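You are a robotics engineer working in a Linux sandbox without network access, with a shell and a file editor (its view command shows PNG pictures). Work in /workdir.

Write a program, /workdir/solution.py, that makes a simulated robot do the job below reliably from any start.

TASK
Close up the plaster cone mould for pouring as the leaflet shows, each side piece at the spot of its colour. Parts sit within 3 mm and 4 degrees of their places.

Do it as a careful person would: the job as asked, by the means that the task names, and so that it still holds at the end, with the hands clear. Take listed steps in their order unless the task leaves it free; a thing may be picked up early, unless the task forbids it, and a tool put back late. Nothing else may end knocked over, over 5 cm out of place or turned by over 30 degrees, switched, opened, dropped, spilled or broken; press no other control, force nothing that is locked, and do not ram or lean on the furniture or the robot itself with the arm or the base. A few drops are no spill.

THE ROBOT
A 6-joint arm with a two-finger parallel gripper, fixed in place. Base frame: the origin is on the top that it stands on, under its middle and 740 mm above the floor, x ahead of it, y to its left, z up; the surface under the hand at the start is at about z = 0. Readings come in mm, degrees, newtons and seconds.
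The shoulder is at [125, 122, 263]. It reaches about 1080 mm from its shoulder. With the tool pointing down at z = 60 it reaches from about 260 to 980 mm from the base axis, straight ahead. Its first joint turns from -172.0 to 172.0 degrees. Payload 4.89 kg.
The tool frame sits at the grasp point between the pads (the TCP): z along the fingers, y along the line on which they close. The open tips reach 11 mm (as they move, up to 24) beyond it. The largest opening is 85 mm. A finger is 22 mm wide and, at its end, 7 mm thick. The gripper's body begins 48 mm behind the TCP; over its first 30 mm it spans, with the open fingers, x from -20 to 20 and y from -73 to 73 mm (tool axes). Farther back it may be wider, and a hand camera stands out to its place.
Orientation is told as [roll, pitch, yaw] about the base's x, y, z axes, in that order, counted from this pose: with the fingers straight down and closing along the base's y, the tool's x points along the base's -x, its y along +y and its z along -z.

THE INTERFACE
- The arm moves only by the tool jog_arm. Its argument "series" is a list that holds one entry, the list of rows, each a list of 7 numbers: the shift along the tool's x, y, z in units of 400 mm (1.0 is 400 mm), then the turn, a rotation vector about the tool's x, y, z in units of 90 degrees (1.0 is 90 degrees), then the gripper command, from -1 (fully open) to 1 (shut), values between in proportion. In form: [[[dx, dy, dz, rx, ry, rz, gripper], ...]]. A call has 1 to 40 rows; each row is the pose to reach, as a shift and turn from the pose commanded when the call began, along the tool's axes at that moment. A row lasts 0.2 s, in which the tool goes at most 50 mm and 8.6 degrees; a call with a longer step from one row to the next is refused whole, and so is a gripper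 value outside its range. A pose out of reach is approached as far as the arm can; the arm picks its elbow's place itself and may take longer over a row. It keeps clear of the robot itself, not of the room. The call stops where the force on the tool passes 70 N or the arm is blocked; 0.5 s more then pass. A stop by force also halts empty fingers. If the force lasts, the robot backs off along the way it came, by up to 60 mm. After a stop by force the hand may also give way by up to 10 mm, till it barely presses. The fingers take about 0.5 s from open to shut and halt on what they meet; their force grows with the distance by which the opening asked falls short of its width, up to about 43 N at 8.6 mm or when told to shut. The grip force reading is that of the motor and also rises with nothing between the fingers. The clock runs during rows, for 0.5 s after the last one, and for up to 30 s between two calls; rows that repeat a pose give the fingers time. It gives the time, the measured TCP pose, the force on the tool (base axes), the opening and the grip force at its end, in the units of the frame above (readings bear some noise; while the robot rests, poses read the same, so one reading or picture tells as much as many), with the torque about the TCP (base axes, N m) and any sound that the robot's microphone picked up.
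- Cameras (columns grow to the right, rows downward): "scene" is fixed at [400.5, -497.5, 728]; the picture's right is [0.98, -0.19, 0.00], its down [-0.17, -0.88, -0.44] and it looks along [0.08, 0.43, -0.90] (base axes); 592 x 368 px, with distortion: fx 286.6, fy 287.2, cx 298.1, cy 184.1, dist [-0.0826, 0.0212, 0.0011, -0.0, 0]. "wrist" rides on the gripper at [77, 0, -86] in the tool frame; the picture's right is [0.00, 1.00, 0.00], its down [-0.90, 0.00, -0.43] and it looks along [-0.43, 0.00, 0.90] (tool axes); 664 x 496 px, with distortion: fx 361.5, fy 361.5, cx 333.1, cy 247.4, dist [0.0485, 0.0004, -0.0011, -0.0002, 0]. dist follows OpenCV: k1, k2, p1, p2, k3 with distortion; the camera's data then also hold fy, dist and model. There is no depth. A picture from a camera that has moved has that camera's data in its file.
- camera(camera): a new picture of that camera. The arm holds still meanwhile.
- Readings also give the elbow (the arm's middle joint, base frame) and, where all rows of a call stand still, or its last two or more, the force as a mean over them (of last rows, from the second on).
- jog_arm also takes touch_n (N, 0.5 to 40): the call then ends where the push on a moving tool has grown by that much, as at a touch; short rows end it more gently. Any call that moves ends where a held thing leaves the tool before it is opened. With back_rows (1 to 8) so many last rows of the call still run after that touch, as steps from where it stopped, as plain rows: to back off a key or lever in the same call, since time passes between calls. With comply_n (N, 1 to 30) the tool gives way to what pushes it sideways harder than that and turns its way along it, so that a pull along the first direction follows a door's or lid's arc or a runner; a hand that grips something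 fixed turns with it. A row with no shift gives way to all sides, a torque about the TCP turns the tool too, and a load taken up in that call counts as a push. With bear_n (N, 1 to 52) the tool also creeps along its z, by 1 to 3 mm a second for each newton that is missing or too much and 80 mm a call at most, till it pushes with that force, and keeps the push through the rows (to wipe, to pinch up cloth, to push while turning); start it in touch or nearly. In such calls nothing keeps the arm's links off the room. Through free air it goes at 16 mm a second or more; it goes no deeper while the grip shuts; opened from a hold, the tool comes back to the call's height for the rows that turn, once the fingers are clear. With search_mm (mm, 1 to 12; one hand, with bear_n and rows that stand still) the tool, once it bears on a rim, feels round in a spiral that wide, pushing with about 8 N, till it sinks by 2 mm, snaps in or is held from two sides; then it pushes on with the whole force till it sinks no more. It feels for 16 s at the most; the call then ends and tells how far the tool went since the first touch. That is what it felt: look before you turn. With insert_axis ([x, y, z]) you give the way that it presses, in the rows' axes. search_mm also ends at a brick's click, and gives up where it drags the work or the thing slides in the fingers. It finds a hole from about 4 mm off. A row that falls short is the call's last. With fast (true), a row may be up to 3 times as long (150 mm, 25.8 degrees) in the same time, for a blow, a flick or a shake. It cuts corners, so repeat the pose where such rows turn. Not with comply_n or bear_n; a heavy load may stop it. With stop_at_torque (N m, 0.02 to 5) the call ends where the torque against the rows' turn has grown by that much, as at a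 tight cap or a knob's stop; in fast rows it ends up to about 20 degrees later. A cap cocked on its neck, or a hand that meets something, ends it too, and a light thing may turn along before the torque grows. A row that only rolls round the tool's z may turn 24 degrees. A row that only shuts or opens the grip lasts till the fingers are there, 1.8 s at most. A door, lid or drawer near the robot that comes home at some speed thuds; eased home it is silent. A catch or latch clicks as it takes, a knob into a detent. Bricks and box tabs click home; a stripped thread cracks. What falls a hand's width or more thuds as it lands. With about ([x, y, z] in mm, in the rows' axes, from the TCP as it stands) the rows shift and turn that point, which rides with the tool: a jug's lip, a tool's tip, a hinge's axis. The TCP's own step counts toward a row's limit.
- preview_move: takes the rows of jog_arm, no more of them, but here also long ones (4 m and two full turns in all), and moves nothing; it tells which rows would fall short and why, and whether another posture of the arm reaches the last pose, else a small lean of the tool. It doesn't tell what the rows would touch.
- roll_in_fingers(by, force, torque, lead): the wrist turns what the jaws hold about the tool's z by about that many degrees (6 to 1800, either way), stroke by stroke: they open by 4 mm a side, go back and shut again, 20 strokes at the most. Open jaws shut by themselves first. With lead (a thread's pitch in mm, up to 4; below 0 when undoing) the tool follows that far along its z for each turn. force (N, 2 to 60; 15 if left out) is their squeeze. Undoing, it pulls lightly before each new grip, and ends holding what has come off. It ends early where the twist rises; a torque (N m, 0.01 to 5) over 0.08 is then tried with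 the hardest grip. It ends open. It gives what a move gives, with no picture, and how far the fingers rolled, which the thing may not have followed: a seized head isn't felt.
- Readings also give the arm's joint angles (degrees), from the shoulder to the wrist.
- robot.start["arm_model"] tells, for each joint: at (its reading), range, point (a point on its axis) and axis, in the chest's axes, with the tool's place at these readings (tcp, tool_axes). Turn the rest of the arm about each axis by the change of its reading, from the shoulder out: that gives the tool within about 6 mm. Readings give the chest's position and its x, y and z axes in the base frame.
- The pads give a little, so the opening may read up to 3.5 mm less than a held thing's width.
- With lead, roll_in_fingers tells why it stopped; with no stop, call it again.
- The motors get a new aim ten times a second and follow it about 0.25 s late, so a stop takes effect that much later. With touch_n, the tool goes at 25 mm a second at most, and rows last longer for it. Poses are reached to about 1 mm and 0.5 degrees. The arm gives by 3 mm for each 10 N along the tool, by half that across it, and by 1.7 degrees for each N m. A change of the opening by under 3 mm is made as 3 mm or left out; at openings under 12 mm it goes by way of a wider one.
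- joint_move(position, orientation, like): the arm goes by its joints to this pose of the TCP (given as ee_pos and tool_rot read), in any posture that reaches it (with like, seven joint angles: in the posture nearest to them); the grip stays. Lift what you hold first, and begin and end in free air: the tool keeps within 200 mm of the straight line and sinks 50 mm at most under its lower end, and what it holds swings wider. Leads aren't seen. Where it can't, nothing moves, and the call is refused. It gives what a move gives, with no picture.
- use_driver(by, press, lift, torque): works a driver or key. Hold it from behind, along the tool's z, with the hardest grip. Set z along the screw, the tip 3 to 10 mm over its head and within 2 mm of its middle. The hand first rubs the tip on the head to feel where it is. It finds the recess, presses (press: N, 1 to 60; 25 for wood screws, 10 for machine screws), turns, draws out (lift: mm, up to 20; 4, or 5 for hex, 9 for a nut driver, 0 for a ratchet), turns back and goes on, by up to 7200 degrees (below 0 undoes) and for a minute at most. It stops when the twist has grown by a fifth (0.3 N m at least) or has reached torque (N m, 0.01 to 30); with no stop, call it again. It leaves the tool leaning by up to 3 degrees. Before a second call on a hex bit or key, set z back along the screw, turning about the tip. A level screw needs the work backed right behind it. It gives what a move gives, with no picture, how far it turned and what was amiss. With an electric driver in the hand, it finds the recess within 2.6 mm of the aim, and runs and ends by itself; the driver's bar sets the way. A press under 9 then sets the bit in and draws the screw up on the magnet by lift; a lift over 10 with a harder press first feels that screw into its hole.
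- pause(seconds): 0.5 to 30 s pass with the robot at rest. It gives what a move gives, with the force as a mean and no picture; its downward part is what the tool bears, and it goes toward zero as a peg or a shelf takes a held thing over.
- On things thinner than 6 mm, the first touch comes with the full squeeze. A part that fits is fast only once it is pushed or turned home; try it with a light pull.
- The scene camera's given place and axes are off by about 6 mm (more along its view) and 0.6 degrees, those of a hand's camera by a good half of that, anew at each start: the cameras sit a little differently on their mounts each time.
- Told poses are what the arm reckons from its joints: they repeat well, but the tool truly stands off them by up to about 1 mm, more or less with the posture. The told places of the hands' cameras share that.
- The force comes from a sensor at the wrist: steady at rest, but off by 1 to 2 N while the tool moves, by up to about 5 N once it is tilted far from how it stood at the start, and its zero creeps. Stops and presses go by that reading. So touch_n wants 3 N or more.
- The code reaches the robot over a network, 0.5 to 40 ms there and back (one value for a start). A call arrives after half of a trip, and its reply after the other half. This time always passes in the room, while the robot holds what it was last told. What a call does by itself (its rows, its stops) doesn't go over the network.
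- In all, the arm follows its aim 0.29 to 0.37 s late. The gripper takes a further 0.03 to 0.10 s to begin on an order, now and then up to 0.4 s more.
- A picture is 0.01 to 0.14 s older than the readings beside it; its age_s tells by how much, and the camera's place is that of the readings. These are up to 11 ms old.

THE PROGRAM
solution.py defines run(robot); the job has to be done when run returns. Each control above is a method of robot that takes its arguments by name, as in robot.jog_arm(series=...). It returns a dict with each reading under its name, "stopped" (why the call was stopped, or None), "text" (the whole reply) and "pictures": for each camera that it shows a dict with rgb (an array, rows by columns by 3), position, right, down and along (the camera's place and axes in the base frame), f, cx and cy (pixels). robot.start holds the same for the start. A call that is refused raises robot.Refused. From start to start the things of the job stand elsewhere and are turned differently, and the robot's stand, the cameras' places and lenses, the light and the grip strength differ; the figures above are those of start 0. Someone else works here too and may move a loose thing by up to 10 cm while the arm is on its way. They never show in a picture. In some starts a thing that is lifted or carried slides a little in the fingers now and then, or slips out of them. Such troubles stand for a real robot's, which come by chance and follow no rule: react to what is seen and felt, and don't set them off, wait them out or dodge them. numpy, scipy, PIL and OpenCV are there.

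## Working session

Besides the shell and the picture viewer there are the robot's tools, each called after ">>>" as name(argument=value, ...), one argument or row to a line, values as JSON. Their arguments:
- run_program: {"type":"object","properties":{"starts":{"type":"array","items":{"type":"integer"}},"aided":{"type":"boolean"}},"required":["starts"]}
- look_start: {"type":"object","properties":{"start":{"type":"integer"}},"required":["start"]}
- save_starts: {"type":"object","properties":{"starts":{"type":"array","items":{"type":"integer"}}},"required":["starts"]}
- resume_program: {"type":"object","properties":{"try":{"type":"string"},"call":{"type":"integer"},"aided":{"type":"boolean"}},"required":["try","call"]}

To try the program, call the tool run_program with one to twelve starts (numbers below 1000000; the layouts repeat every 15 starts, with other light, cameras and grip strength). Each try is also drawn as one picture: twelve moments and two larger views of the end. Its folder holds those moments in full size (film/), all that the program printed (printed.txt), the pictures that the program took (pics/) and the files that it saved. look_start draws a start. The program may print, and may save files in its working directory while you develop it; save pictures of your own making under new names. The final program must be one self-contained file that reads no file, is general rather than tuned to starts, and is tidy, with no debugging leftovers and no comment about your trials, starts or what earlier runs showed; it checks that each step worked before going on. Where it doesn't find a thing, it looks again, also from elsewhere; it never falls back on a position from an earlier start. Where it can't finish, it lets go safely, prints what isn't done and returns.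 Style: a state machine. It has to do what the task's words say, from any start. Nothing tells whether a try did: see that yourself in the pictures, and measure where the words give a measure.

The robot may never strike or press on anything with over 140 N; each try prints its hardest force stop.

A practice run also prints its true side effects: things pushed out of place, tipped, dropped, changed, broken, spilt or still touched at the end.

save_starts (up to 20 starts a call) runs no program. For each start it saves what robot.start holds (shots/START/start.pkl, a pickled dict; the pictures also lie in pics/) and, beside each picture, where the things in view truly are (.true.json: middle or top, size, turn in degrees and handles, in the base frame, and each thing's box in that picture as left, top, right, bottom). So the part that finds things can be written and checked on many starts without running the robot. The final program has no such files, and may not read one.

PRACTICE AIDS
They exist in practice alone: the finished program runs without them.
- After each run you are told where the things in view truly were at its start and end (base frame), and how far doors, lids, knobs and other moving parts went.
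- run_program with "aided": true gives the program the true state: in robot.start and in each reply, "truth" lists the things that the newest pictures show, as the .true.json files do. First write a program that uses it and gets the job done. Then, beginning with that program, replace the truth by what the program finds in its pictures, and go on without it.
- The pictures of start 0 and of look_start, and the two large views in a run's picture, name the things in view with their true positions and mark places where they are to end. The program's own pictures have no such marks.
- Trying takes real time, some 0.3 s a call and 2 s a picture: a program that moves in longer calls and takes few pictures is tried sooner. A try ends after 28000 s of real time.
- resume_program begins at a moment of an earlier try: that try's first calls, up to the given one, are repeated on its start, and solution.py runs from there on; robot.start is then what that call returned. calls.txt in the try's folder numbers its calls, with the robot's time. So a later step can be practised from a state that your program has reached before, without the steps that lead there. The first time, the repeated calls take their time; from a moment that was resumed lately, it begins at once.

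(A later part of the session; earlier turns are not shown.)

>>> run_program(
  starts=[243,244,245,246,247,248,249,250,251,252,253,254],
  aided=true,
)

```text
start 243: the program ran to its end; ended at 466 s after 364 calls; force stops 0; side effects: none; picture: runs/033_start243/film.png
truly, at the start (base frame, mm): mould foot middle [284.0, 296.0, 18.0], turned -84.0 degrees; mould tip insert middle [416.0, 544.0, 12.0], turned 46.0 degrees; red spotted mould piece middle [319.0, 124.0, 48.0], turned -137.0 degrees; blue spotted mould piece middle [310.0, 505.0, 48.0], turned -27.0 degrees; yellow spotted mould piece middle [194.0, 570.0, 48.0], turned -92.0 degrees; green spotted mould piece middle [450.0, 242.0, 48.0], turned 16.0 degrees; mould hoop middle [256.0, -19.0, 9.0], turned 155.0 degrees; mould cover middle [255.0, 760.0, 18.0], turned -51.0 degrees; pouring funnel middle [440.0, 462.0, 31.0], turned -173.0 degrees; leaflet middle [-20.0, 434.0, 133.0], turned 96.0 degrees; drilled block middle [385.0, 670.0, 16.0], turned 90.0 degrees
truly, at the end (base frame, mm): mould foot middle [284.0, 296.0, 18.0], turned -84.0 degrees; red spotted mould piece middle [306.0, 276.0, 76.0], turned -84.0 degrees; blue spotted mould piece middle [302.0, 324.0, 76.0], turned -84.0 degrees; yellow spotted mould piece middle [256.0, 320.0, 76.0], turned -84.0 degrees; green spotted mould piece middle [260.0, 271.0, 76.0], turned -84.0 degrees; mould hoop middle [285.0, 297.0, 87.0], turned -84.0 degrees; mould cover middle [284.0, 296.0, 135.0], turned -77.0 degrees; pouring funnel middle [284.0, 297.0, 158.0], turned 180.0 degrees
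The mould is closed.

start 244: the program ran to its end; ended at 598 s after 438 calls; force stops 0; side effects: none; picture: runs/033_start244/film.png
truly, at the start (base frame, mm): mould foot middle [455.0, -359.0, 18.0], turned 4.0 degrees; mould tip insert middle [366.0, -508.0, 12.0], turned 97.0 degrees; red spotted mould piece middle [238.0, -258.0, 48.0], turned 56.0 degrees; blue spotted mould piece middle [658.0, -312.0, 48.0], turned -86.0 degrees; yellow spotted mould piece middle [570.0, -203.0, 48.0], turned -91.0 degrees; green spotted mould piece middle [290.0, -424.0, 48.0], turned -149.0 degrees; mould hoop middle [74.0, -414.0, 9.0], turned 68.0 degrees; mould cover middle [826.0, -319.0, 18.0], turned 139.0 degrees; pouring funnel middle [732.0, -136.0, 31.0], turned 9.0 degrees; leaflet middle [438.0, -44.0, 133.0], turned 6.0 degrees; plaster cone cast middle [870.0, -10.0, 49.0], turned 0.0 degrees
truly, at the end (base frame, mm): mould foot middle [455.0, -359.0, 18.0], turned 4.0 degrees; red spotted mould piece middle [477.0, -338.0, 76.0], turned 4.0 degrees; blue spotted mould piece middle [428.0, -340.0, 76.0], turned 4.0 degrees; yellow spotted mould piece middle [431.0, -386.0, 76.0], turned 4.0 degrees; green spotted mould piece middle [479.0, -383.0, 76.0], turned 3.0 degrees; mould hoop middle [456.0, -358.0, 87.0], turned -177.0 degrees; mould cover middle [456.0, -359.0, 135.0], turned 109.0 degrees; pouring funnel middle [456.0, -359.0, 158.0], turned -17.0 degrees; leaflet middle [438.0, -42.0, 133.0], turned 6.0 degrees
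The mould is closed.

start 245: the program ran to its end; ended at 594 s after 449 calls; force stops 0; side effects: none; picture: runs/033_start245/film.png
truly, at the start (base frame, mm): mould foot middle [454.0, -380.0, 18.0], turned -64.0 degrees; mould tip insert middle [482.0, -204.0, 12.0], turned -106.0 degrees; red spotted mould piece middle [256.0, -241.0, 48.0], turned -60.0 degrees; blue spotted mould piece middle [620.0, -340.0, 48.0], turned 157.0 degrees; yellow spotted mould piece middle [653.0, -248.0, 48.0], turned -129.0 degrees; green spotted mould piece middle [259.0, -448.0, 48.0], turned 166.0 degrees; mould hoop middle [115.0, -341.0, 9.0], turned -67.0 degrees; mould cover middle [661.0, -455.0, 18.0], turned -16.0 degrees; pouring funnel middle [901.0, -343.0, 31.0], turned 22.0 degrees; leaflet middle [528.0, -41.0, 133.0], turned 1.0 degrees; drilled block middle [770.0, -385.0, 16.0], turned 0.0 degrees; plaster cone cast middle [870.0, 40.0, 49.0], turned 0.0 degrees
truly, at the end (base frame, mm): mould foot middle [454.0, -380.0, 18.0], turned -63.0 degrees; red spotted mould piece middle [482.0, -392.0, 76.0], turned -63.0 degrees; blue spotted mould piece middle [461.0, -348.0, 76.0], turned -64.0 degrees; yellow spotted mould piece middle [420.0, -369.0, 76.0], turned -64.0 degrees; green spotted mould piece middle [441.0, -412.0, 76.0], turned -64.0 degrees; mould hoop middle [455.0, -380.0, 87.0], turned -64.0 degrees; mould cover middle [455.0, -380.0, 135.0], turned -21.0 degrees; pouring funnel middle [456.0, -380.0, 158.0], turned 12.0 degrees; leaflet middle [528.0, -41.0, 133.0], turned 1.0 degrees
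carry: the yellow piece has left the hand
carry: stopped in row 5: the held thing left the tool; the commanded pose is now the measured one
The mould is closed.

start 246: the program ran to its end; ended at 551 s after 427 calls; force stops 0; side effects: none; picture: runs/033_start246/film.png
truly, at the start (base frame, mm): mould foot middle [555.0, -29.0, 18.0], turned 57.0 degrees; mould tip insert middle [641.0, 171.0, 12.0], turned -93.0 degrees; red spotted mould piece middle [343.0, -91.0, 48.0], turned 130.0 degrees; blue spotted mould piece middle [734.0, 96.0, 48.0], turned 2.0 degrees; yellow spotted mould piece middle [616.0, 247.0, 48.0], turned 77.0 degrees; green spotted mould piece middle [465.0, -192.0, 48.0], turned 22.0 degrees; mould hoop middle [297.0, -267.0, 9.0], turned 29.0 degrees; mould cover middle [803.0, 412.0, 18.0], turned 97.0 degrees; pouring funnel middle [906.0, 196.0, 31.0], turned 19.0 degrees; leaflet middle [412.0, 328.0, 133.0], turned 46.0 degrees
truly, at the end (base frame, mm): mould foot middle [555.0, -29.0, 18.0], turned 57.0 degrees; red spotted mould piece middle [551.0, 1.0, 76.0], turned 57.0 degrees; blue spotted mould piece middle [524.0, -39.0, 76.0], turned 57.0 degrees; yellow spotted mould piece middle [562.0, -64.0, 76.0], turned 57.0 degrees; green spotted mould piece middle [589.0, -24.0, 76.0], turned 57.0 degrees; mould hoop middle [555.0, -29.0, 87.0], turned 57.0 degrees; mould cover middle [556.0, -29.0, 135.0], turned 66.0 degrees; pouring funnel middle [556.0, -29.0, 158.0], turned -1.0 degrees
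pick: the red piece is not where it was
The mould is closed.

start 247: the program ran to its end; ended at 502 s after 384 calls; force stops 0; side effects: none; picture: runs/033_start247/film.png
truly, at the start (base frame, mm): mould foot middle [486.0, -350.0, 18.0], turned -84.0 degrees; mould tip insert middle [436.0, -213.0, 12.0], turned -155.0 degrees; red spotted mould piece middle [337.0, -186.0, 48.0], turned 118.0 degrees; blue spotted mould piece middle [690.0, -232.0, 48.0], turned -136.0 degrees; yellow spotted mould piece middle [549.0, -179.0, 48.0], turned 29.0 degrees; green spotted mould piece middle [314.0, -443.0, 48.0], turned 59.0 degrees; mould hoop middle [185.0, -270.0, 9.0], turned 70.0 degrees; mould cover middle [802.0, -273.0, 18.0], turned -112.0 degrees; pouring funnel middle [665.0, -368.0, 31.0], turned 64.0 degrees; leaflet middle [496.0, 2.0, 133.0], turned -1.0 degrees
truly, at the end (base frame, mm): mould foot middle [486.0, -350.0, 18.0], turned -84.0 degrees; red spotted mould piece middle [507.0, -371.0, 76.0], turned -84.0 degrees; yellow spotted mould piece middle [458.0, -327.0, 76.0], turned -84.0 degrees; green spotted mould piece middle [463.0, -376.0, 76.0], turned -84.0 degrees; mould hoop middle [486.0, -350.0, 87.0], turned 96.0 degrees; mould cover middle [486.0, -350.0, 135.0], turned -132.0 degrees; pouring funnel middle [486.0, -351.0, 158.0], turned 54.0 degrees
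pick: the tip insert is not where it was
The mould is closed.

start 248: the program ran to its end; ended at 541 s after 411 calls; force stops 0; side effects: none; picture: runs/033_start248/film.png
truly, at the start (base frame, mm): mould foot middle [428.0, -369.0, 18.0], turned -4.0 degrees; mould tip insert middle [282.0, -430.0, 12.0], turned 127.0 degrees; red spotted mould piece middle [202.0, -233.0, 48.0], turned -156.0 degrees; blue spotted mould piece middle [591.0, -384.0, 48.0], turned -70.0 degrees; yellow spotted mould piece middle [536.0, -200.0, 48.0], turned 36.0 degrees; green spotted mould piece middle [207.0, -471.0, 48.0], turned 58.0 degrees; mould hoop middle [67.0, -419.0, 9.0], turned 93.0 degrees; mould cover middle [743.0, -301.0, 18.0], turned 66.0 degrees; pouring funnel middle [752.0, -512.0, 31.0], turned 58.0 degrees; leaflet middle [467.0, -34.0, 133.0], turned -6.0 degrees; drilled block middle [720.0, -435.0, 16.0], turned 0.0 degrees
truly, at the end (base frame, mm): mould foot middle [428.0, -369.0, 18.0], turned -4.0 degrees; red spotted mould piece middle [452.0, -351.0, 76.0], turned -5.0 degrees; blue spotted mould piece middle [404.0, -347.0, 76.0], turned -5.0 degrees; yellow spotted mould piece middle [401.0, -393.0, 76.0], turned -5.0 degrees; green spotted mould piece middle [449.0, -397.0, 76.0], turned -5.0 degrees; mould hoop middle [428.0, -369.0, 87.0], turned 176.0 degrees; mould cover middle [428.0, -370.0, 135.0], turned 44.0 degrees; pouring funnel middle [428.0, -370.0, 158.0], turned 34.0 degrees; leaflet middle [467.0, -33.0, 133.0], turned -5.0 degrees
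The mould is closed.

start 249: the program ran to its end; ended at 545 s after 417 calls; force stops 0; side effects: none; picture: runs/033_start249/film.png
truly, at the start (base frame, mm): mould foot middle [524.0, -239.0, 18.0], turned -100.0 degrees; mould tip insert middle [461.0, -456.0, 12.0], turned -119.0 degrees; red spotted mould piece middle [307.0, -326.0, 48.0], turned -108.0 degrees; blue spotted mould piece middle [573.0, -389.0, 48.0], turned -77.0 degrees; yellow spotted mould piece middle [676.0, -322.0, 48.0], turned 160.0 degrees; green spotted mould piece middle [386.0, -436.0, 48.0], turned 160.0 degrees; mould hoop middle [141.0, -330.0, 9.0], turned 64.0 degrees; mould cover middle [900.0, -158.0, 18.0], turned -83.0 degrees; pouring funnel middle [606.0, -483.0, 31.0], turned 124.0 degrees; leaflet middle [450.0, 4.0, 133.0], turned 0.0 degrees; plaster cone cast middle [870.0, 40.0, 49.0], turned 0.0 degrees
truly, at the end (base frame, mm): mould foot middle [524.0, -239.0, 18.0], turned -100.0 degrees; blue spotted mould piece middle [549.0, -217.0, 76.0], turned -100.0 degrees; yellow spotted mould piece middle [503.0, -209.0, 76.0], turned -100.0 degrees; green spotted mould piece middle [495.0, -256.0, 76.0], turned -100.0 degrees; mould hoop middle [525.0, -238.0, 87.0], turned 80.0 degrees; mould cover middle [525.0, -238.0, 135.0], turned -106.0 degrees; pouring funnel middle [525.0, -238.0, 158.0], turned 137.0 degrees; leaflet middle [451.0, 5.0, 133.0], turned 0.0 degrees
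pick: the red piece is not where it was
The mould is closed.

start 250: the program ran to its end; ended at 601 s after 453 calls; force stops 0; side effects: none; picture: runs/033_start250/film.png
truly, at the start (base frame, mm): mould foot middle [510.0, -300.0, 18.0], turned 74.0 degrees; mould tip insert middle [551.0, -492.0, 12.0], turned -29.0 degrees; red spotted mould piece middle [343.0, -276.0, 48.0], turned 37.0 degrees; blue spotted mould piece middle [659.0, -460.0, 48.0], turned -124.0 degrees; yellow spotted mould piece middle [669.0, -221.0, 48.0], turned -121.0 degrees; green spotted mould piece middle [465.0, -451.0, 48.0], turned -11.0 degrees; mould hoop middle [101.0, -331.0, 9.0], turned -62.0 degrees; mould cover middle [889.0, -231.0, 18.0], turned 66.0 degrees; pouring funnel middle [856.0, -406.0, 31.0], turned 82.0 degrees; leaflet middle [463.0, -54.0, 133.0], turned 5.0 degrees
truly, at the end (base frame, mm): mould foot middle [510.0, -300.0, 18.0], turned 74.0 degrees; red spotted mould piece middle [499.0, -273.0, 76.0], turned 74.0 degrees; blue spotted mould piece middle [484.0, -319.0, 76.0], turned 74.0 degrees; yellow spotted mould piece middle [528.0, -332.0, 76.0], turned 74.0 degrees; green spotted mould piece middle [542.0, -286.0, 76.0], turned 74.0 degrees; mould hoop middle [511.0, -300.0, 87.0], turned 74.0 degrees; mould cover middle [511.0, -300.0, 135.0], turned 47.0 degrees; pouring funnel middle [511.0, -300.0, 158.0], turned 65.0 degrees; leaflet middle [463.0, -51.0, 133.0], turned 5.0 degrees
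carry: the blue piece has left the hand
carry: stopped in row 4: the held thing left the tool; the commanded pose is now the measured one
The mould is closed.

start 251: the program ran to its end; ended at 555 s after 435 calls; force stops 0; side effects: none; picture: runs/033_start251/film.png
truly, at the start (base frame, mm): mould foot middle [437.0, -337.0, 18.0], turned -173.0 degrees; mould tip insert middle [740.0, -204.0, 12.0], turned 72.0 degrees; red spotted mould piece middle [397.0, -161.0, 48.0], turned 114.0 degrees; blue spotted mould piece middle [525.0, -171.0, 48.0], turned -144.0 degrees; yellow spotted mould piece middle [726.0, -79.0, 48.0], turned 145.0 degrees; green spotted mould piece middle [226.0, -226.0, 48.0], turned -84.0 degrees; mould hoop middle [150.0, -379.0, 9.0], turned -49.0 degrees; mould cover middle [858.0, -205.0, 18.0], turned 141.0 degrees; pouring funnel middle [633.0, -345.0, 31.0], turned -108.0 degrees; plaster cone cast middle [870.0, 40.0, 49.0], turned 0.0 degrees; plaster cone cast middle [970.0, 90.0, 49.0], turned 0.0 degrees; leaflet middle [450.0, 15.0, 133.0], turned -7.0 degrees
truly, at the end (base frame, mm): mould foot middle [437.0, -337.0, 18.0], turned -173.0 degrees; red spotted mould piece middle [417.0, -360.0, 76.0], turned -173.0 degrees; blue spotted mould piece middle [465.0, -354.0, 76.0], turned -173.0 degrees; yellow spotted mould piece middle [459.0, -309.0, 76.0], turned -172.0 degrees; green spotted mould piece middle [411.0, -315.0, 76.0], turned -172.0 degrees; mould hoop middle [437.0, -338.0, 87.0], turned 7.0 degrees; mould cover middle [437.0, -338.0, 135.0], turned 106.0 degrees; pouring funnel middle [437.0, -338.0, 158.0], turned -130.0 degrees; leaflet middle [451.0, 18.0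, 133.0], turned -7.0 degrees
place: the yellow piece is not gripped well
The mould is closed.

start 252: the program ran to its end; ended at 614 s after 459 calls; force stops 0; side effects: none; picture: runs/033_start252/film.png
truly, at the start (base frame, mm): mould foot middle [484.0, -378.0, 18.0], turned 179.0 degrees; mould tip insert middle [447.0, -242.0, 12.0], turned 129.0 degrees; red spotted mould piece middle [323.0, -206.0, 48.0], turned 67.0 degrees; blue spotted mould piece middle [682.0, -333.0, 48.0], turned -13.0 degrees; yellow spotted mould piece middle [735.0, -106.0, 48.0], turned 156.0 degrees; green spotted mould piece middle [279.0, -381.0, 48.0], turned -56.0 degrees; mould hoop middle [106.0, -311.0, 9.0], turned 159.0 degrees; mould cover middle [914.0, -382.0, 18.0], turned 166.0 degrees; pouring funnel middle [707.0, -457.0, 31.0], turned -153.0 degrees; plaster cone cast middle [870.0, 40.0, 49.0], turned 0.0 degrees; plaster cone cast middle [970.0, 90.0, 49.0], turned 0.0 degrees; leaflet middle [459.0, -13.0, 133.0], turned 1.0 degrees
truly, at the end (base frame, mm): mould foot middle [484.0, -378.0, 18.0], turned 179.0 degrees; red spotted mould piece middle [460.0, -397.0, 76.0], turned 178.0 degrees; blue spotted mould piece middle [509.0, -399.0, 76.0], turned 178.0 degrees; yellow spotted mould piece middle [510.0, -353.0, 76.0], turned 179.0 degrees; green spotted mould piece middle [462.0, -351.0, 76.0], turned 179.0 degrees; mould hoop middle [484.0, -378.0, 87.0], turned 178.0 degrees; mould cover middle [484.0, -378.0, 135.0], turned 137.0 degrees; pouring funnel middle [484.0, -378.0, 158.0], turned -169.0 degrees; leaflet middle [461.0, -11.0, 133.0], turned 1.0 degrees
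carry: the red piece has left the hand
carry: stopped in row 5: the held thing left the tool; the commanded pose is now the measured one
The mould is closed.

start 253: the simulator could not run this start; take another

start 254: the program ran to its end; ended at 714 s after 521 calls; force stops 0; side effects: none; picture: runs/033_start254/film.png
truly, at the start (base frame, mm): mould foot middle [476.0, -355.0, 18.0], turned 94.0 degrees; mould tip insert middle [241.0, -408.0, 12.0], turned -4.0 degrees; red spotted mould piece middle [274.0, -262.0, 48.0], turned -129.0 degrees; blue spotted mould piece middle [627.0, -353.0, 48.0], turned -137.0 degrees; yellow spotted mould piece middle [650.0, -205.0, 48.0], turned -54.0 degrees; green spotted mould piece middle [313.0, -418.0, 48.0], turned 63.0 degrees; mould hoop middle [102.0, -355.0, 9.0], turned -145.0 degrees; mould cover middle [889.0, -336.0, 18.0], turned -42.0 degrees; pouring funnel middle [741.0, -263.0, 31.0], turned -134.0 degrees; leaflet middle [454.0, -32.0, 133.0], turned 7.0 degrees
truly, at the end (base frame, mm): mould foot middle [476.0, -355.0, 18.0], turned 94.0 degrees; red spotted mould piece middle [456.0, -333.0, 76.0], turned 93.0 degrees; blue spotted mould piece middle [458.0, -381.0, 76.0], turned 93.0 degrees; yellow spotted mould piece middle [504.0, -378.0, 76.0], turned 93.0 degrees; green spotted mould piece middle [501.0, -330.0, 76.0], turned 94.0 degrees; mould hoop middle [477.0, -355.0, 87.0], turned -86.0 degrees; mould cover middle [477.0, -355.0, 135.0], turned -56.0 degrees; pouring funnel middle [477.0, -354.0, 158.0], turned -161.0 degrees; leaflet middle [453.0, -30.0, 133.0], turned 7.0 degrees
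carry: the red piece is not gripped well
carry: the yellow piece is not gripped well
The mould is closed.
```

View /workdir/runs/033_start252/film.png

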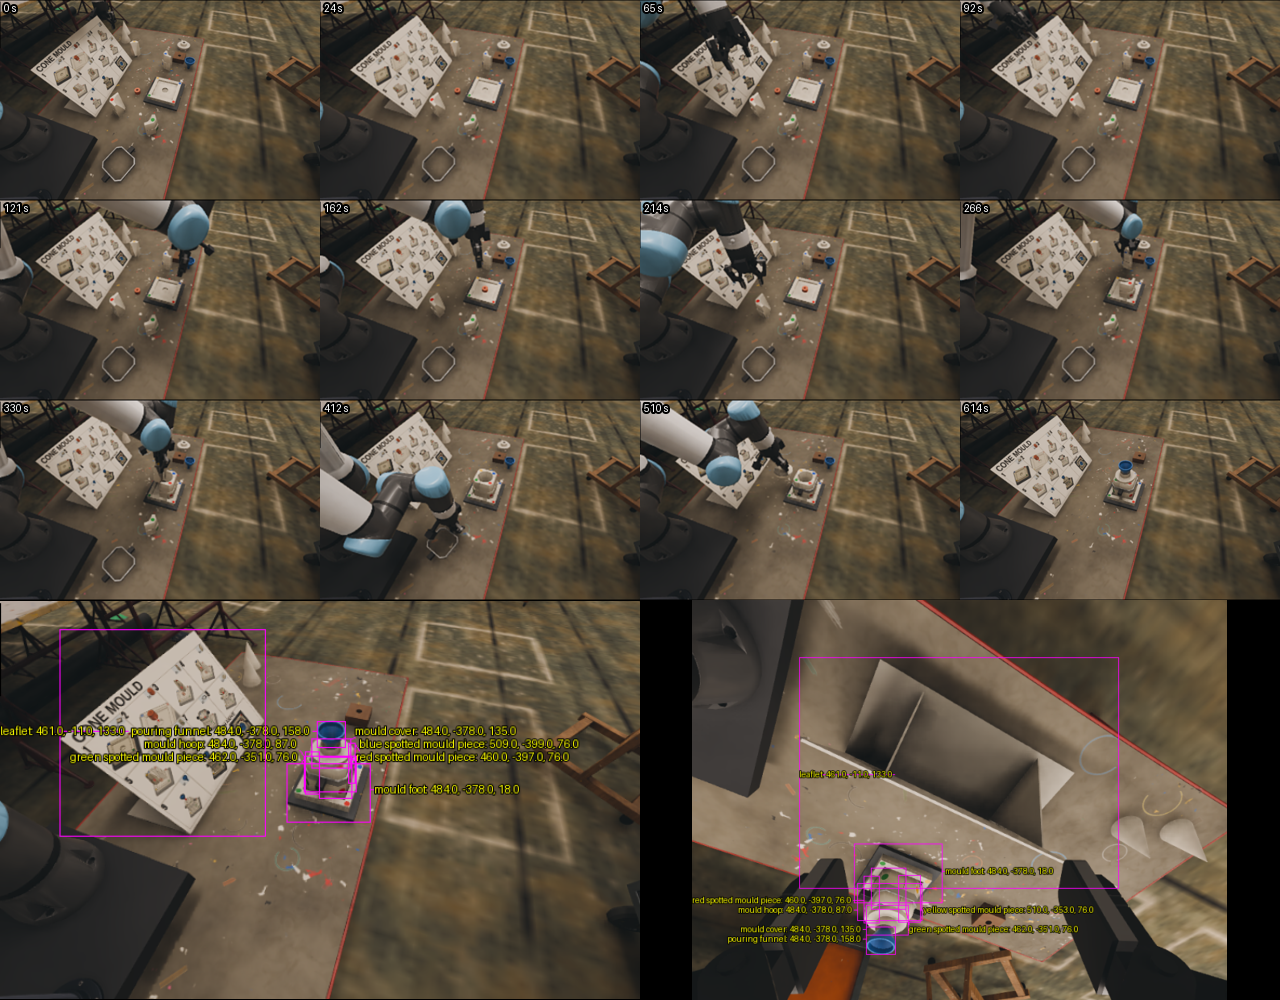

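```bash
cd /workdir && cat src/00_head.py src/10_geometry.py src/20_mesh.py src/30_things.py
```

```text
"""Closes up the plaster cone mould as its leaflet shows.

Every thing is found in the wrist camera's pictures by matching its shape. The parts go onto the
foot one by one: tip insert, red, blue, yellow and green side pieces, hoop, cover, funnel.
Lengths are in mm, angles in degrees; a pose is a 4 x 4 matrix in the base frame.
"""
import collections
import enum
import functools
import heapq
import itertools
import math

import cv2
import numpy as np
from scipy import ndimage
from scipy.spatial import ConvexHull, cKDTree
from scipy.spatial.transform import Rotation


# ---------------------------------------------------------------- geometry

X, Y, Z = np.eye(3)


def length(v):
    return np.linalg.norm(v, axis=-1)


def unit(v):
    v = np.asarray(v, float)
    return v / np.maximum(length(v)[..., None], 1e-12)


def turn(rotvec):
    """Rotation matrix of a rotation vector."""
    return cv2.Rodrigues(np.radians(np.asarray(rotvec, float)))[0]


def rotvec_of(matrix):
    return Rotation.from_matrix(matrix[:3, :3]).as_rotvec(degrees=True)


def frame(at=(0, 0, 0), axes=None):
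    pose = np.eye(4)
    pose[:3, 3] = at
    if axes is not None:
        pose[:3, :3] = axes
    return pose


def inverse(pose):
    return frame(-pose[:3, :3].T @ pose[:3, 3], pose[:3, :3].T)


def carry(pose, points):
    return np.asarray(points, float) @ pose[:3, :3].T + pose[:3, 3]


def shifted(pose, by):
    return frame(pose[:3, 3] + by, pose[:3, :3])


def backed(pose, by):
    """The pose drawn back along its own z."""
    return shifted(pose, -by * pose[:3, 2])


def heading(degrees):
    return np.array([math.cos(math.radians(degrees)), math.sin(math.radians(degrees)), 0.0])


def bearing(v):
    return math.degrees(math.atan2(v[1], v[0]))


def angle_between(a, b):
    return math.degrees(math.acos(max(-1.0, min(1.0, unit(a) @ unit(b)))))


def tilt_of(pose):
    return angle_between(pose[:3, 2], Z)


def wrapped(degrees):
    return (degrees + 180) % 360 - 180


def rotation_onto(a, b):
    """The least rotation that takes direction a to direction b."""
    axis = np.cross(a, b)
    if length(axis) < 1e-9:
        axis = np.cross(a, X if abs(unit(a)[0]) < 0.9 else Y)
    return turn(unit(axis) * angle_between(a, b))


def disc_grid(radius, step):
    """Level offsets on a square grid within a circle."""
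    line = np.arange(-(radius // step), radius // step + 1) * step
    points = np.stack(np.meshgrid(line, line, [0.0]), axis=-1).reshape(-1, 3)
    return points[length(points) <= radius]


def thinned(items, most):
    return items[::len(items) // most + 1]

# ---------------------------------------------------------------- meshes

class Mesh:
    """Triangles of a solid, with sample points on its edges and faces."""

    def __init__(self):
        self.vertices = np.zeros((0, 3))
        self.faces = []
        self.face_tones = []

    def add(self, points, faces, tone):
        first = len(self.vertices)
        self.vertices = np.vstack([self.vertices, np.reshape(points, (-1, 3))])
        self.faces += [[first + i for i in face] for face in faces]
        self.face_tones += [tone] * len(faces)
        return self

    def join(self, other, pose):
        self.add(carry(pose, other.vertices), other.faces, None)
        self.face_tones[-len(other.faces):] = other.face_tones
        return self

    def sweep(self, grid, tone, full_turn=True):
        """grid[i][j]: point j of a closed profile (up outside, down inside) at station i."""
        n, m = np.shape(grid)[:2]
        faces = [[i * m + j, (i + 1) % n * m + j, (i + 1) % n * m + (j + 1) % m, i * m + (j + 1) % m]
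                 for i in range(n if full_turn else n - 1) for j in range(m)]
        if not full_turn:
            for j in range(m // 2 - 1):
                quad = [j, j + 1, m - 2 - j, m - 1 - j]
                faces += [quad, [(n - 1) * m + k for k in quad[::-1]]]
        return self.add(grid, faces, tone)

    def lathe(self, profile, tone, sides=40):
        swell = 2 / (1 + math.cos(math.pi / sides))
        return self.sweep([[heading(360 * i / sides) * r * swell + Z * z for r, z in profile]
                           for i in range(sides)], tone)

    def box(self, low, high, tone):
        corners = list(itertools.product(*zip(low, high)))
        faces = [[0, 1, 3, 2], [4, 6, 7, 5], [0, 4, 5, 1], [2, 3, 7, 6], [0, 2, 6, 4], [1, 5, 7, 3]]
        return self.add(corners, faces, tone)

    def spot(self, middle, normal, radius, tone):
        axes = rotation_onto(Z, normal)
        rim = [middle + axes @ (heading(15 * i) * radius * 1.004 + 0.1 * Z) for i in range(24)]
        return self.add(rim, [list(range(24))], tone)

    def finish(self, spacing):
        v = self.vertices
        normals = unit([np.cross(v[f], v[np.roll(f, -1)]).sum(axis=0) for f in self.faces])
        fans = np.array([(f[0], f[k], f[k + 1], i)
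                         for i, f in enumerate(self.faces) for k in range(1, len(f) - 1)])
        self.triangles = v[fans[:, :3]]
        self.normals = normals[fans[:, 3]]
        self.tones = np.array(self.face_tones)[fans[:, 3]]
        self.hull = ConvexHull(v)
        self.corners = v[self.hull.vertices]
        self.middle = (v.min(axis=0) + v.max(axis=0)) / 2
        self.radius = length(v - self.middle).max()
        self.sample_edges(normals, spacing)
        self.sample_faces(spacing)
        return self

    def sample_edges(self, normals, spacing):
        v, neighbours, samples = self.vertices, {}, []
        for i, face in enumerate(self.faces):
            for a, b in zip(face, np.roll(face, -1)):
                neighbours.setdefault((min(a, b), max(a, b)), []).append(i)
        for (a, b), sides in neighbours.items():
            span = length(v[b] - v[a])
            bend = angle_between(normals[sides[0]], normals[sides[-1]]) if len(sides) > 1 else 180
            if bend > 0.5 and span > 0.5:
                n = max(1, round(span / spacing))
                hollow = (v[self.faces[sides[-1]]].mean(axis=0) - v[a]) @ normals[sides[0]] > 0.01
                samples += [(a, b, sides[0], sides[-1], (k + 0.5) / n, span / n, bend, hollow) for k in range(n)]
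        a, b, left, right, part, self.lengths, bend, hollow = np.array(samples).T
        a, b, left, right = (k.astype(int) for k in (a, b, left, right))
        self.points = v[a] + (v[b] - v[a]) * part[:, None]
        self.tangents = unit(v[b] - v[a])
        self.sides = normals[left], normals[right]
        self.crease = bend > 25
        self.faint = (bend < 60) | (hollow > 0)

    def sample_faces(self, spacing):
        """Scatters points over the faces: many for distances, a few of each tone for matching."""
        dice = np.random.default_rng(0)
        a, b, c = self.triangles.transpose(1, 0, 2)
        areas = length(np.cross(b - a, c - a)) / 2
        owners = dice.choice(len(areas), round(2 * areas.sum() / spacing ** 2), p=areas / areas.sum())
        scattered = np.einsum("ij,ijk->ik", dice.dirichlet((1, 1, 1), len(owners)), self.triangles[owners])
        self.surface = np.vstack([scattered, self.points])
        self.tree = cKDTree(self.surface)
        few = np.concatenate([np.flatnonzero(self.tones[owners] == tone)[:100] for tone in set(self.tones)])
        self.patches, self.patch_owners = scattered[few], owners[few]

    def cast(self, eye, points):
        """For the rays from eye through points: the triangle met first (or -1) and how far
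        along the way to the point that is."""
        front = np.flatnonzero(((eye - self.triangles[:, 0]) * self.normals).sum(axis=1) > 1e-3)
        a, b, c = (self.triangles[front] - eye).transpose(1, 0, 2)
        volume = (a * np.cross(b, c)).sum(axis=1)[:, None]
        volume[np.abs(volume) < 1e-6] = -1e-6
        rays = points - eye
        u, v, w = (rays @ (np.cross(p, q) / volume).T for p, q in ((b, c), (c, a), (a, b)))
        nearness = np.where((u >= 0) & (v >= 0) & (w >= 0), u + v + w, 0)
        if not nearness.size:
            return np.full(len(points), -1), np.full(len(points), np.inf)
        best = nearness.argmax(axis=1)
        nearest = nearness[np.arange(len(points)), best]
        return np.where(nearest > 0, front[best], -1), 1 / np.maximum(nearest, 1e-9)

    def hides(self, eye, points):
        return self.cast(eye, points)[1] < 1 - 0.7 / length(points - eye)

    def visible_edges(self, eye, most=2000):
        """Indices of the samples on creases and on the silhouette, as seen from eye, and their
        weights: their lengths, less on faint creases."""
        towards = unit(eye - self.points)
        left, right = ((towards * side).sum(axis=1) for side in self.sides)
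        silhouette = left * right < 0
        shown = thinned(np.flatnonzero(self.crease & (np.maximum(left, right) > 0.08) | silhouette), most)
        shown = shown[~self.hides(eye, self.points[shown])]
        return shown, (self.lengths * np.where(self.faint & ~silhouette, 0.25, 1))[shown]

    def visible_patches(self, eye):
        """Points on the faces that are seen from eye, and their tones."""
        facing = (unit(eye - self.patches) * self.normals[self.patch_owners]).sum(axis=1) > 0.3
        points, owners = self.patches[facing], self.patch_owners[facing]
        met, part = self.cast(eye, points)
        shown = (part > 0.998) & (self.tones[met] == self.tones[owners])
        return points[shown], self.tones[owners[shown]]

# ---------------------------------------------------------------- the shapes of the things

WHITE, RED, BLUE, YELLOW, GREEN, SALMON, DARK, GREY, BROWN, PALE = range(10)
SPOT_ORDER = (RED, BLUE, YELLOW, GREEN)             # anticlockwise round the foot
SECTORS = (-14, 96, 192, 264, 346)                  # where the side pieces part, degrees


def octagon(half, z):
    short = half * (1.2 * math.sqrt(2) - 1)
    return [turn(Z * 90 * q) @ corner for q in range(4) for corner in ([half, short, z], [short, half, z])]


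def cone_radius(z):
    """Radius of the cavity at height z of a side piece."""
    return 6.5 + (z - 16.5) * 0.3516


def foot_mesh():
    mesh = Mesh().box((-84.7, -84.7, 0), (84.7, 84.7, 14), DARK)
    rim = [(68, 14), (68, 36), (53, 36), (50.8, 33), (50.8, 28)]
    mesh.sweep([[[half * x, half * y, z] for half, z in rim]
                for x, y in ((1, -1), (1, 1), (-1, 1), (-1, -1))], WHITE)
    mesh.sweep([[ray * r + Z * z for r, z in ((60 / abs(ray).max(), 27), (60 / abs(ray).max(), 28),
                                              (15.52, 28), (15.52, 20), (0.1, 20), (0.1, 15))]
                for ray in map(heading, range(0, 360, 9))], WHITE)
    for q, tone in enumerate(SPOT_ORDER):
        mesh.spot(heading(45 + 90 * q) * 85 + Z * 36, Z, 6.75, tone)
    return mesh


def piece_mesh(q):
    first, last = (math.radians(a - 90 * q) for a in SECTORS[q:q + 2])
    gap, steps = 0.35, np.arange(13) / 4
    outer, inner = [], []
    for z, half, radius in ((0, 48, 15.9), (3, 50, 15.9), (16.49, 50, 15.9), (16.5, 50, 0), (50, 50, 0),
                            (50.01, 47, 0), (79.5, 47, 0), (95, 44.35, 0)):
        radius = radius or cone_radius(z)
        corners = np.array([[half, half * math.tan(first) + gap, z], *octagon(half, z)[:2],
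                            [half / math.tan(last) + gap, half, z]])
        outer.append(np.stack([np.interp(steps, range(4), c) for c in corners.T], axis=1))
        angles = np.degrees(np.linspace(first + gap / radius, last - gap / radius, 13))
        inner.append([heading(a) * radius + Z * z for a in angles])
    grid = np.array(outer + inner[::-1]).transpose(1, 0, 2) @ turn(Z * 90 * q).T
    outward = heading(45 + 90 * q)
    return (Mesh().sweep(grid, WHITE, full_turn=False)
            .spot(outward * 43.65 + Z * 95, Z, 7.45, SPOT_ORDER[q])
            .spot(outward * 60 + Z * 28, outward, 9, SPOT_ORDER[q]))


def hoop_mesh():
    wall = [octagon(half, z) for half, z in ((50.9, 0), (50.9, 18.3), (47.7, 18.3), (47.7, 2), (49.2, 0))]
    return (Mesh().sweep(np.array(wall).transpose(1, 0, 2), GREY)
            .box((50.9, -8.7, 3), (77.2, 8.7, 18), DARK).box((-77.2, -8.7, 3), (-50.9, 8.7, 18), DARK))


def insert_mesh():
    return Mesh().lathe([(13, 0), (15, 3), (15, 23.1), (14.1, 24), (6.33, 24), (1, 8), (1, 0)], SALMON)


def cover_mesh():
    return Mesh().lathe([(30, 0), (31, 6), (44, 6), (44, 17.3), (22, 18), (21.3, 36), (10, 36), (8.5, 34), (8.5, 0)],
                        WHITE)


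def funnel_mesh():
    return Mesh().lathe([(6.2, 0), (7.9, 6), (7.9, 22), (11.3, 24), (28, 52), (29, 62), (25.9, 62),
                         (25.6, 51.5), (4.4, 23), (4.4, 0)], BLUE)


def block_mesh():
    return Mesh().box((-35, -35, 0), (35, 35, 32), BROWN)


def cast_mesh():
    return Mesh().lathe([(33.5, 0), (0.5, 97), (0.1, 97), (0.1, 0)], WHITE)


def leaflet_mesh():
    board = [(-96.5, 4), (-94.8, 3), (55.7, 264), (54, 265)]
    prop = [(-94, 3), (85, 3), (-2, 160), (-4, 160)]
    mesh = Mesh().box((-210, -96, 0), (210, 96.5, 3), GREY)
    for profile, ends, tone in ((board, (-210, 210), WHITE), (prop, (-127, -125), GREY), (prop, (125, 127), GREY)):
        mesh.sweep([[[x, y, z] for y, z in profile[::-1]] for x in ends], tone, full_turn=False)
    return mesh


def stand_mesh():
    """The robot's own plate and pedestal."""
    return Mesh().box((-115, -216, 70), (152, 135, 100), DARK).lathe([(165, 0), (150, 70), (1, 70), (1, 0)], DARK)
```

```bash
cd /workdir && cat src/40_hand.py src/45_catalogue.py src/50_view.py
```

```text
# ---------------------------------------------------------------- the hand and its grips

FULL_OPENING = 85.1
Grip = collections.namedtuple("Grip", "tool width squeeze cost seats")


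def tip_reach(opening):
    """How far the fingertips stand beyond the TCP."""
    return math.sqrt(57.5 ** 2 - (opening / 2 - 5.7) ** 2) - 33.2


@functools.lru_cache(maxsize=None)
def finger_mesh(opening):
    """The fingers as they hide things from the camera, with a little to spare."""
    mesh, half, tip = Mesh(), opening / 2, tip_reach(opening)
    for side in (1, -1):
        for wide, low, high, back, front in ((12.5, half - 1, half + 9, tip - 40, tip + 1.5),
                                             (11, half + 7, half + 19, tip - 50, tip - 6),
                                             (21, half - 3, half + 24, -70, tip - 36),
                                             (21, min(half - 3, 8), 80, -70, tip - 48)):
            low, high = sorted((side * low, side * high))
            mesh.box((-wide, low, back), (wide, high, front), DARK)
    return mesh.finish(50)


@functools.lru_cache(maxsize=None)
def hand_balls(opening):
    """Balls (x, y, z, radius) in the tool frame that cover fingers, gripper and camera."""
    half, tip = opening / 2, tip_reach(opening)
    balls = [(0, 0, -100, 42), (0, 0, -140, 45), (0, 0, -190, 48), (0, 0, -242, 62),
             (85, 0, -108, 38), (45, 0, -115, 30), (0, 0, -70, 25)]
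    for side in (1, -1):
        balls += [(x, side * (half + 4), tip - back, 4) for x in (-7, 0, 7) for back in (4, 12, 22, 32)]
        balls += [(0, side * (half + 11), tip - back, 8) for back in (16, 28)]
        balls += [(x, side * (half + 11), tip - 48, 12) for x in (-8, 8)]
        balls += [(0, side * (half / 2 + 32), -58, 21), (0, side * 28, -68, 22)]
    return np.array(balls, float)


def pinches(middle, closing, width, depths, swings, leans=(0,), squeeze=0, cost=0, seats=True):
    """Grips, in a thing's frame, that pinch it at middle along closing with the fingertips a depth
    beyond. The hand comes from above, swung about the closing line and leaning along it."""
    across = np.cross(closing, -Z)
    grips = []
    for depth, swing, lean, flip in itertools.product(depths, swings, leans, (0, 180)):
        axes = turn(closing * swing) @ turn(across * lean) @ np.array([across, closing, -Z]).T @ turn(Z * flip)
        tool = frame(middle + axes[:, 2] * (depth - tip_reach(width)), axes)
        grips.append(Grip(tool, width, squeeze, cost + 2 * (depths[0] - depth), seats))
    return grips


def round_pinches(z, *shape, **manner):
    return [grip for a in range(0, 180, 15) for grip in pinches(Z * z, heading(a), *shape, **manner)]


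def piece_grips(q):
    """Across the wall from the cavity to the outside; or, to stand it up, across a parting face
    or from edge to edge."""
    inner, outer = math.sqrt(cone_radius(62) ** 2 - 10 ** 2), 56.4
    outward = heading(45 + 90 * q)
    grips = pinches(outward * (inner + outer) / 2 + Z * 62, outward, outer - inner, (0,),
                    (0, 6, -6, 12, -12), (0, 5, 10))
    for cut, face in ((SECTORS[q + 1], 90 * q), (SECTORS[q], 90 * q + 90)):
        on_cut = heading(cut) * 26
        width = 50 - on_cut @ heading(face)
        closing = heading(face + ((cut - face) % 180 - 90) / 2)
        for z, cost in ((38, 0), (54, 10)):
            grips += pinches(on_cut + heading(face) * width / 2 + Z * z, closing, width, (12, 7),
                             range(-180, 180, 10), cost=cost, seats=False)
    for z, half, cost in ((38, 50, 10), (64, 47, 25)):
        first, last = (ray * half / abs(ray).max() + Z * z for ray in map(heading, SECTORS[q:q + 2]))
        if length(last - first) < FULL_OPENING - 6:
            grips += pinches((first + last) / 2, unit(last - first), length(last - first), (9, 5),
                             range(-180, 180, 10), cost=cost, seats=False)
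    return grips


def hoop_grips():
    """By a lug; or, to move it first, by its wall."""
    grips = []
    for a in (0, 180):
        grips += pinches(heading(a) * 66 + Z * 12, heading(a + 90), 18, (8, 5), (8, 18, 28, 0, -12, -24, -36))
    for a in range(0, 360, 90):
        for along in ((-22, 22) if a % 180 == 0 else (0,)):
            grips += pinches(heading(a) * 49.3 + heading(a + 90) * along + Z * 11, heading(a), 3.2, (7, 3),
                             range(-36, 37, 12), cost=30, seats=False)
    return grips


def insert_grips():
    return (round_pinches(19, 30, (8, 4, 0), (0, 10, -10, 20, -20, 35, -35, 50, -50))
            + round_pinches(10, 30, (5,), range(-180, 180, 20), seats=False))


def cover_grips():
    return (round_pinches(29, 44, (8, 5, 2), (0, 10, -10, 20, -20, 28, -28, 35, -35))
            + round_pinches(-3, 61, (8, 4), range(120, 241, 10), seats=False))


def funnel_grips():
    return (round_pinches(57, 57.5, (11,), (0, 10, -10, 20, -20, 30, -30, 40, -40, 55, -55), squeeze=53)
            + round_pinches(13, 15.8, (5,), range(-180, 180, 15), squeeze=11, seats=False))


def leaflet_grips():
    down = unit([0, -150.5, -261])
    normal = np.cross(X, down)
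    return [Grip(frame([x, 55, 264.5] + down * (30 - tip_reach(2)),
                       np.array([np.cross(side * normal, down), side * normal, down]).T), 2, 0, abs(x) / 10, True)
            for x in (0, -60, 60) for side in (1, -1)]


# ---------------------------------------------------------------- the things

class Thing:
    """A rigid thing. period is the least turn about z that leaves it alike, 0 if it is round, and
    lookalikes are the lesser turns that leave its outline much alike; cues tells the tones by which
    it is spotted, with the least area of each in mm2."""

    def __init__(self, name, mesh, period, cues, grips=(), lookalikes=(), spacing=2.5):
        self.name, self.mesh, self.period = name, mesh.finish(spacing), period
        self.cues, self.grips, self.lookalikes = cues, grips, lookalikes
        self.pose = None                            # where it is an obstacle
        self.place = None                           # where it was seen last
        self.sure = False

    @property
    def middle(self):
        return carry(self.pose, self.mesh.middle)

    def put(self, pose):
        self.pose, self.sure = pose, True
        self.place = self.middle

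    def lose(self):
        self.pose, self.sure = None, False

    def undersides(self, effort):
        """The directions, in its own frame, that may point down: upright at effort 0, on any face
        that bears it at 1, and any at 2."""
        if effort == 0:
            return [-Z]
        if effort == 1:
            planes, centre = self.mesh.hull.equations, self.mesh.surface.mean(axis=0)
            feet = centre - planes[:, :3] * (planes @ [*centre, 1])[:, None]
            downs = planes[(feet @ planes[:, :3].T + planes[:, 3]).max(axis=1) < 0.3, :3]
        else:
            downs = [heading(137.5 * k) * math.sqrt(1 - z * z) + Z * z for k, z in enumerate(np.linspace(-1, 1, 70))]
        if not self.period:
            downs = [Z * z - Y * math.hypot(x, y) for x, y, z in downs]
        kept = [-Z]
        for down in downs:
            if min(angle_between(down, other) for other in kept) > 8:
                kept.append(down)
        return kept

    def attitudes(self, effort):
        """The orientations in which to look for it."""
        for down in self.undersides(effort):
            axes = rotation_onto(down, -Z)
            girth = length(((self.mesh.corners - self.mesh.middle) @ axes.T)[:, :2]).max()
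            period = self.period if abs(down[2]) > 0.999 else self.period or 360
            steps = math.ceil(math.radians(period) * girth / (8, 8, 14)[effort])
            for yaw in np.linspace(0, period, max(steps, 1), endpoint=False):
                yield turn(Z * yaw) @ axes


class Part(Thing):
    """A part of the mould. seat is the height of its place in the foot's frame; it comes in by
    the stages, offsets from that place."""

    def __init__(self, name, mesh, period, cues, grips, seat, stages, lookalikes=()):
        super().__init__(name, mesh, period, cues, grips, lookalikes)
        self.seat, self.stages = frame(Z * seat), stages
        self.seated = False


@functools.lru_cache(maxsize=None)
def mould_mesh(foot, *parts):
    """The foot with these parts in their places."""
    mesh = Mesh().join(foot.mesh, frame())
    for part in parts:
        mesh.join(part.mesh, part.seat)
    return mesh.finish(3) if parts else foot.mesh


def mould_parts():
    """The parts in the leaflet's order."""
    pieces = [Part(f"{colour} piece", piece_mesh(q), 360, {SPOT_ORDER[q]: 40, WHITE: 500}, piece_grips(q), 28,
                   [heading(45 + 90 * q) * out + Z * up for out, up in ((28, 18), (5, 12), (0.6, 12))])
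              for q, colour in enumerate(("red", "blue", "yellow", "green"))]
    return [Part("tip insert", insert_mesh(), 0, {SALMON: 200}, insert_grips(), 20, [Z * 28, Z * 12]),
            *pieces,
            Part("hoop", hoop_mesh(), 180, {GREY: 250}, hoop_grips(), 78, [Z * 58, Z * 49], lookalikes=[90]),
            Part("cover", cover_mesh(), 0, {WHITE: 1200, PALE: 1200}, cover_grips(), 117, [Z * 22, Z * 10]),
            Part("funnel", funnel_mesh(), 0, {BLUE: 600}, funnel_grips(), 127, [Z * 41, Z * 30])]


# ---------------------------------------------------------------- pictures

ANY = (-9, 9)
TONE_RANGES = {                                     # hue, saturation and lightness, against white
    WHITE: ((-180, 180), (0, 0.1), (-0.5, 9)), GREY: ((-180, 180), (0, 0.075), (-1.7, 9)),
    DARK: ((-180, 180), (0, 0.15), (-9, -0.85)), RED: ((-10, 20), (0.62, 9), ANY),
    BLUE: ((-170, -130), (0.4, 9), ANY), YELLOW: ((36, 60), (0.5, 9), ANY), GREEN: ((90, 160), (0.3, 9), ANY),
    SALMON: ((8, 26.5), (0.42, 1.4), ANY), BROWN: ((15, 32.5), (0.36, 0.9), (-9, -0.35)),
    PALE: ((-180, 180), (0, 0.27), (-0.85, 9))}     # and lighter than what is round it
SHADED_RANGES = {RED: ((-22, 10), (0.28, 9), (-9, -1.6)), GREEN: ((100, 170), (0.2, 9), (-9, -1.6))}
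NEUTRAL_TONES = (WHITE, GREY, DARK, PALE)
EDGE_WAYS = 8
TABLE_RADIUS = 1150                                 # what lies farther from the robot is background


class Camera:
    """The wrist camera: its lens, its white, and where it sits on the tool."""

    def __init__(self, picture, tool):
        self.focal = np.array([picture["f"], picture.get("fy", picture["f"])])
        self.centre = np.array([picture["cx"], picture["cy"]])
        self.size = np.array(picture["rgb"].shape[1::-1])
        matrix = np.array([[self.focal[0], 0, self.centre[0]], [0, self.focal[1], self.centre[1]], [0, 0, 1]])
        self.maps = cv2.initUndistortRectifyMap(matrix, np.array(picture.get("dist", np.zeros(5)), float), None,
                                                matrix, tuple(map(int, self.size)), cv2.CV_32FC1)
        self.whole = np.all([(m >= 1) & (m <= n - 2) for m, n in zip(self.maps, self.size)], axis=0)
        self.told_mount = inverse(tool) @ frame(picture["position"], self.axes_of(picture))
        self.mount = self.told_mount.copy()
        self.white = np.zeros(3)

    @staticmethod
    def axes_of(picture):
        return Rotation.from_matrix(np.array([picture["right"], picture["down"], picture["along"]]).T).as_matrix()

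    def learn_white(self, colours):
        lightness = colours.min(axis=1)
        white = np.median(colours[lightness >= np.percentile(lightness, 98.5)], axis=0)
        if white.min() > self.white.min():
            self.white = white


class View:
    """One picture, freed of distortion, with the pose of the tool that took it."""

    def __init__(self, camera, picture, position, opening):
        self.camera = camera
        self.tool = frame(position, Camera.axes_of(picture) @ camera.told_mount[:3, :3].T)
        self.fingers = finger_mesh(round(min(max(opening, 0), 85)))
        self.rgb = cv2.remap(picture["rgb"], *camera.maps, cv2.INTER_CUBIC, borderMode=cv2.BORDER_REPLICATE)
        self.smooth = cv2.GaussianBlur(self.rgb.astype(np.float32), (0, 0), 0.7)
        self.near = length(self.on_level(np.indices(camera.size).T, 100)) < TABLE_RADIUS
        camera.learn_white((self.smooth * self.near[..., None])[::2, ::2].reshape(-1, 3))

    @property
    def pose(self):
        return self.tool @ self.camera.mount

    @property
    def eye(self):
        return self.pose[:3, 3]

    def project(self, points):
        local = carry(inverse(self.pose), points)
        return local[..., :2] / np.maximum(local[..., 2:], 1) * self.camera.focal + self.camera.centre

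    def on_level(self, pixels, z):
        """The points at height z that these pixels show."""
        flat = (np.asarray(pixels, float) - self.camera.centre) / self.camera.focal
        rays = np.concatenate([flat, np.ones_like(flat[..., :1])], axis=-1) @ self.pose[:3, :3].T
        return self.eye + rays * (z - self.eye[2]) / np.minimum(rays[..., 2:], -1e-3)

    def pixel_size(self, point):
        return max(carry(inverse(self.pose), point)[2], 1) / self.camera.focal[0]

    def index(self, points):
        """Rows and columns of the pixels that show points, held within the picture."""
        pixels = np.clip(self.project(points) + 0.5, 0, self.camera.size - 1).astype(int)
        return pixels[..., 1], pixels[..., 0]

    def shows(self, points, others=()):
        """Which points are in the picture and hidden neither by the fingers nor by other things."""
        pixels = self.project(points)
        shown = ((pixels > 4) & (pixels < self.camera.size - 5)).all(axis=1) & self.camera.whole[self.index(points)]
        for mesh, pose in [(self.fingers, self.tool)] + [(t.mesh, t.pose) for t in others]:
            eye, local = carry(inverse(pose), self.eye), carry(inverse(pose), points)
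            behind = shown & (length(np.cross(unit(local - eye), mesh.middle - eye)) < mesh.radius)
            if behind.any():
                shown[behind] = ~mesh.hides(eye, local[behind])
        return shown

    def silhouette(self, mesh, pose):
        mask = np.zeros(self.rgb.shape[:2], np.uint8)
        triangles = carry(pose, mesh.triangles)
        triangles = triangles[((triangles - self.eye) @ self.pose[:3, 2] > 10).all(axis=1)]
        for corners in self.project(triangles).round().astype(np.int32):
            cv2.fillConvexPoly(mask, corners, 1)
        return mask > 0

    def unhidden(self):
        """The pixels that show the room rather than the fingers or nothing."""
        mask = self.camera.whole & ~self.silhouette(self.fingers, self.tool)
        return ndimage.binary_erosion(mask, iterations=2)

    def tones(self):
        """For each tone, the pixels that have it. Bright light washes colours out, so their saturation
        counts the more the nearer they are to white."""
        red, green, blue = np.log((cv2.GaussianBlur(self.smooth, (0, 0), 0.8) + 4) / (self.camera.white + 4)).T
        chroma = (red - (green + blue) / 2 + 0.866j * (green - blue)).T
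        hue, saturation, lightness = np.angle(chroma, deg=True), np.abs(chroma), (red + green + blue).T / 3
        purity = saturation / np.clip(0.05 - lightness, 0.18, 1)
        masks = np.zeros((len(TONE_RANGES), *chroma.shape), bool)
        for tone, ranges in (*TONE_RANGES.items(), *SHADED_RANGES.items()):
            measures = hue, saturation if tone in NEUTRAL_TONES else purity, lightness
            within = [(low <= measure) & (measure <= high) for measure, (low, high) in zip(measures, ranges)]
            masks[tone] |= np.all(within, axis=0) & self.unhidden
        grey = self.smooth.mean(axis=2)
        grey[~self.unhidden] = np.median(grey[self.unhidden])
        masks[PALE] &= grey > 1.25 * cv2.medianBlur(grey.astype(np.uint8), 141)
        return masks

    def paper(self):
        """1 within white patches, -1 beside them, 0 where the table can't be seen."""
        white = cv2.morphologyEx(self.tones[WHITE].astype(np.uint8), cv2.MORPH_CLOSE, np.ones((7, 7)))
        return np.where(self.unhidden & self.near, 2.0 * ndimage.binary_fill_holes(white) - 1, 0)

    def signs(self):
        """Maps of how near each pixel is to an edge of each way, and then to each tone."""
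        lightness = np.sqrt(64 / (self.smooth.mean(axis=2, keepdims=True) + 8))
        slopes = sum(cv2.Sobel(self.smooth, cv2.CV_32F, *order) * factor
                     for order, factor in (((1, 0), 1), ((0, 1), 1j))) * lightness / 8
        doubled = (slopes ** 2).sum(axis=2)
        strength = np.abs(doubled) / (np.abs(doubled) + 4 ** 2)
        maps = [strength * np.maximum(np.cos(np.angle(doubled) - 2 * math.pi * k / EDGE_WAYS), 0) ** 3
                for k in range(EDGE_WAYS)]
        maps = [cv2.dilate(m.astype(np.float32), np.ones((3, 3))) for m in maps] + list(self.tones)
        return np.array([np.where(self.unhidden, cv2.GaussianBlur(m.astype(np.float32), (0, 0), 1.3), 0.25)
                         for m in maps], np.float32)

    def edges_across(self, pixels, normals, reach):
        """For each pixel, the offsets and strengths of the four clearest edges that cross its
        normal within reach."""
        steps = np.arange(-reach - 1, reach + 1.01, 0.5)
        along = normals[:, ::-1] * (-1, 1)
        profile = 0
        for aside in (-2, -1, 0, 1, 2):
            at = (pixels + aside * along)[:, None] + steps[:, None] * normals[:, None]
            profile = profile + cv2.remap(self.smooth, at.astype(np.float32), None, cv2.INTER_LINEAR,
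                                          borderMode=cv2.BORDER_REPLICATE) / 5
        slope = length(profile[:, 2:] - profile[:, :-2]) * np.sqrt(64 / (profile.mean(axis=(1, 2))[:, None] + 8))
        before, here, after = slope[:, :-2], slope[:, 1:-1], slope[:, 2:]
        offsets = steps[2:-2] + 0.25 * (before - after) / np.minimum(before - 2 * here + after, -1e-6)
        strengths = np.where((here >= before) & (here > after), here, 0)
        best = np.argsort(-strengths, axis=1)[:, :4]
        return np.take_along_axis(offsets, best, 1), np.take_along_axis(strengths, best, 1)


class Outline:
    """The edges of a thing that one view should show, as pixels with their normals."""

    def __init__(self, view, mesh, pose, others=()):
        edges, weights = mesh.visible_edges(carry(inverse(pose), view.eye))
        shown = view.shows(carry(pose, mesh.points[edges]), others)
        self.share = shown.mean() if len(edges) else 0.0
        self.edges = edges[shown]
        self.points = carry(pose, mesh.points[self.edges])
        self.pixels = view.project(self.points)
        along = view.project(self.points + mesh.tangents[self.edges] @ pose[:3, :3].T) - self.pixels
        self.normals = unit(along)[:, ::-1] * (-1, 1)
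        self.weights = np.minimum(length(along), 3) * weights[shown]
```

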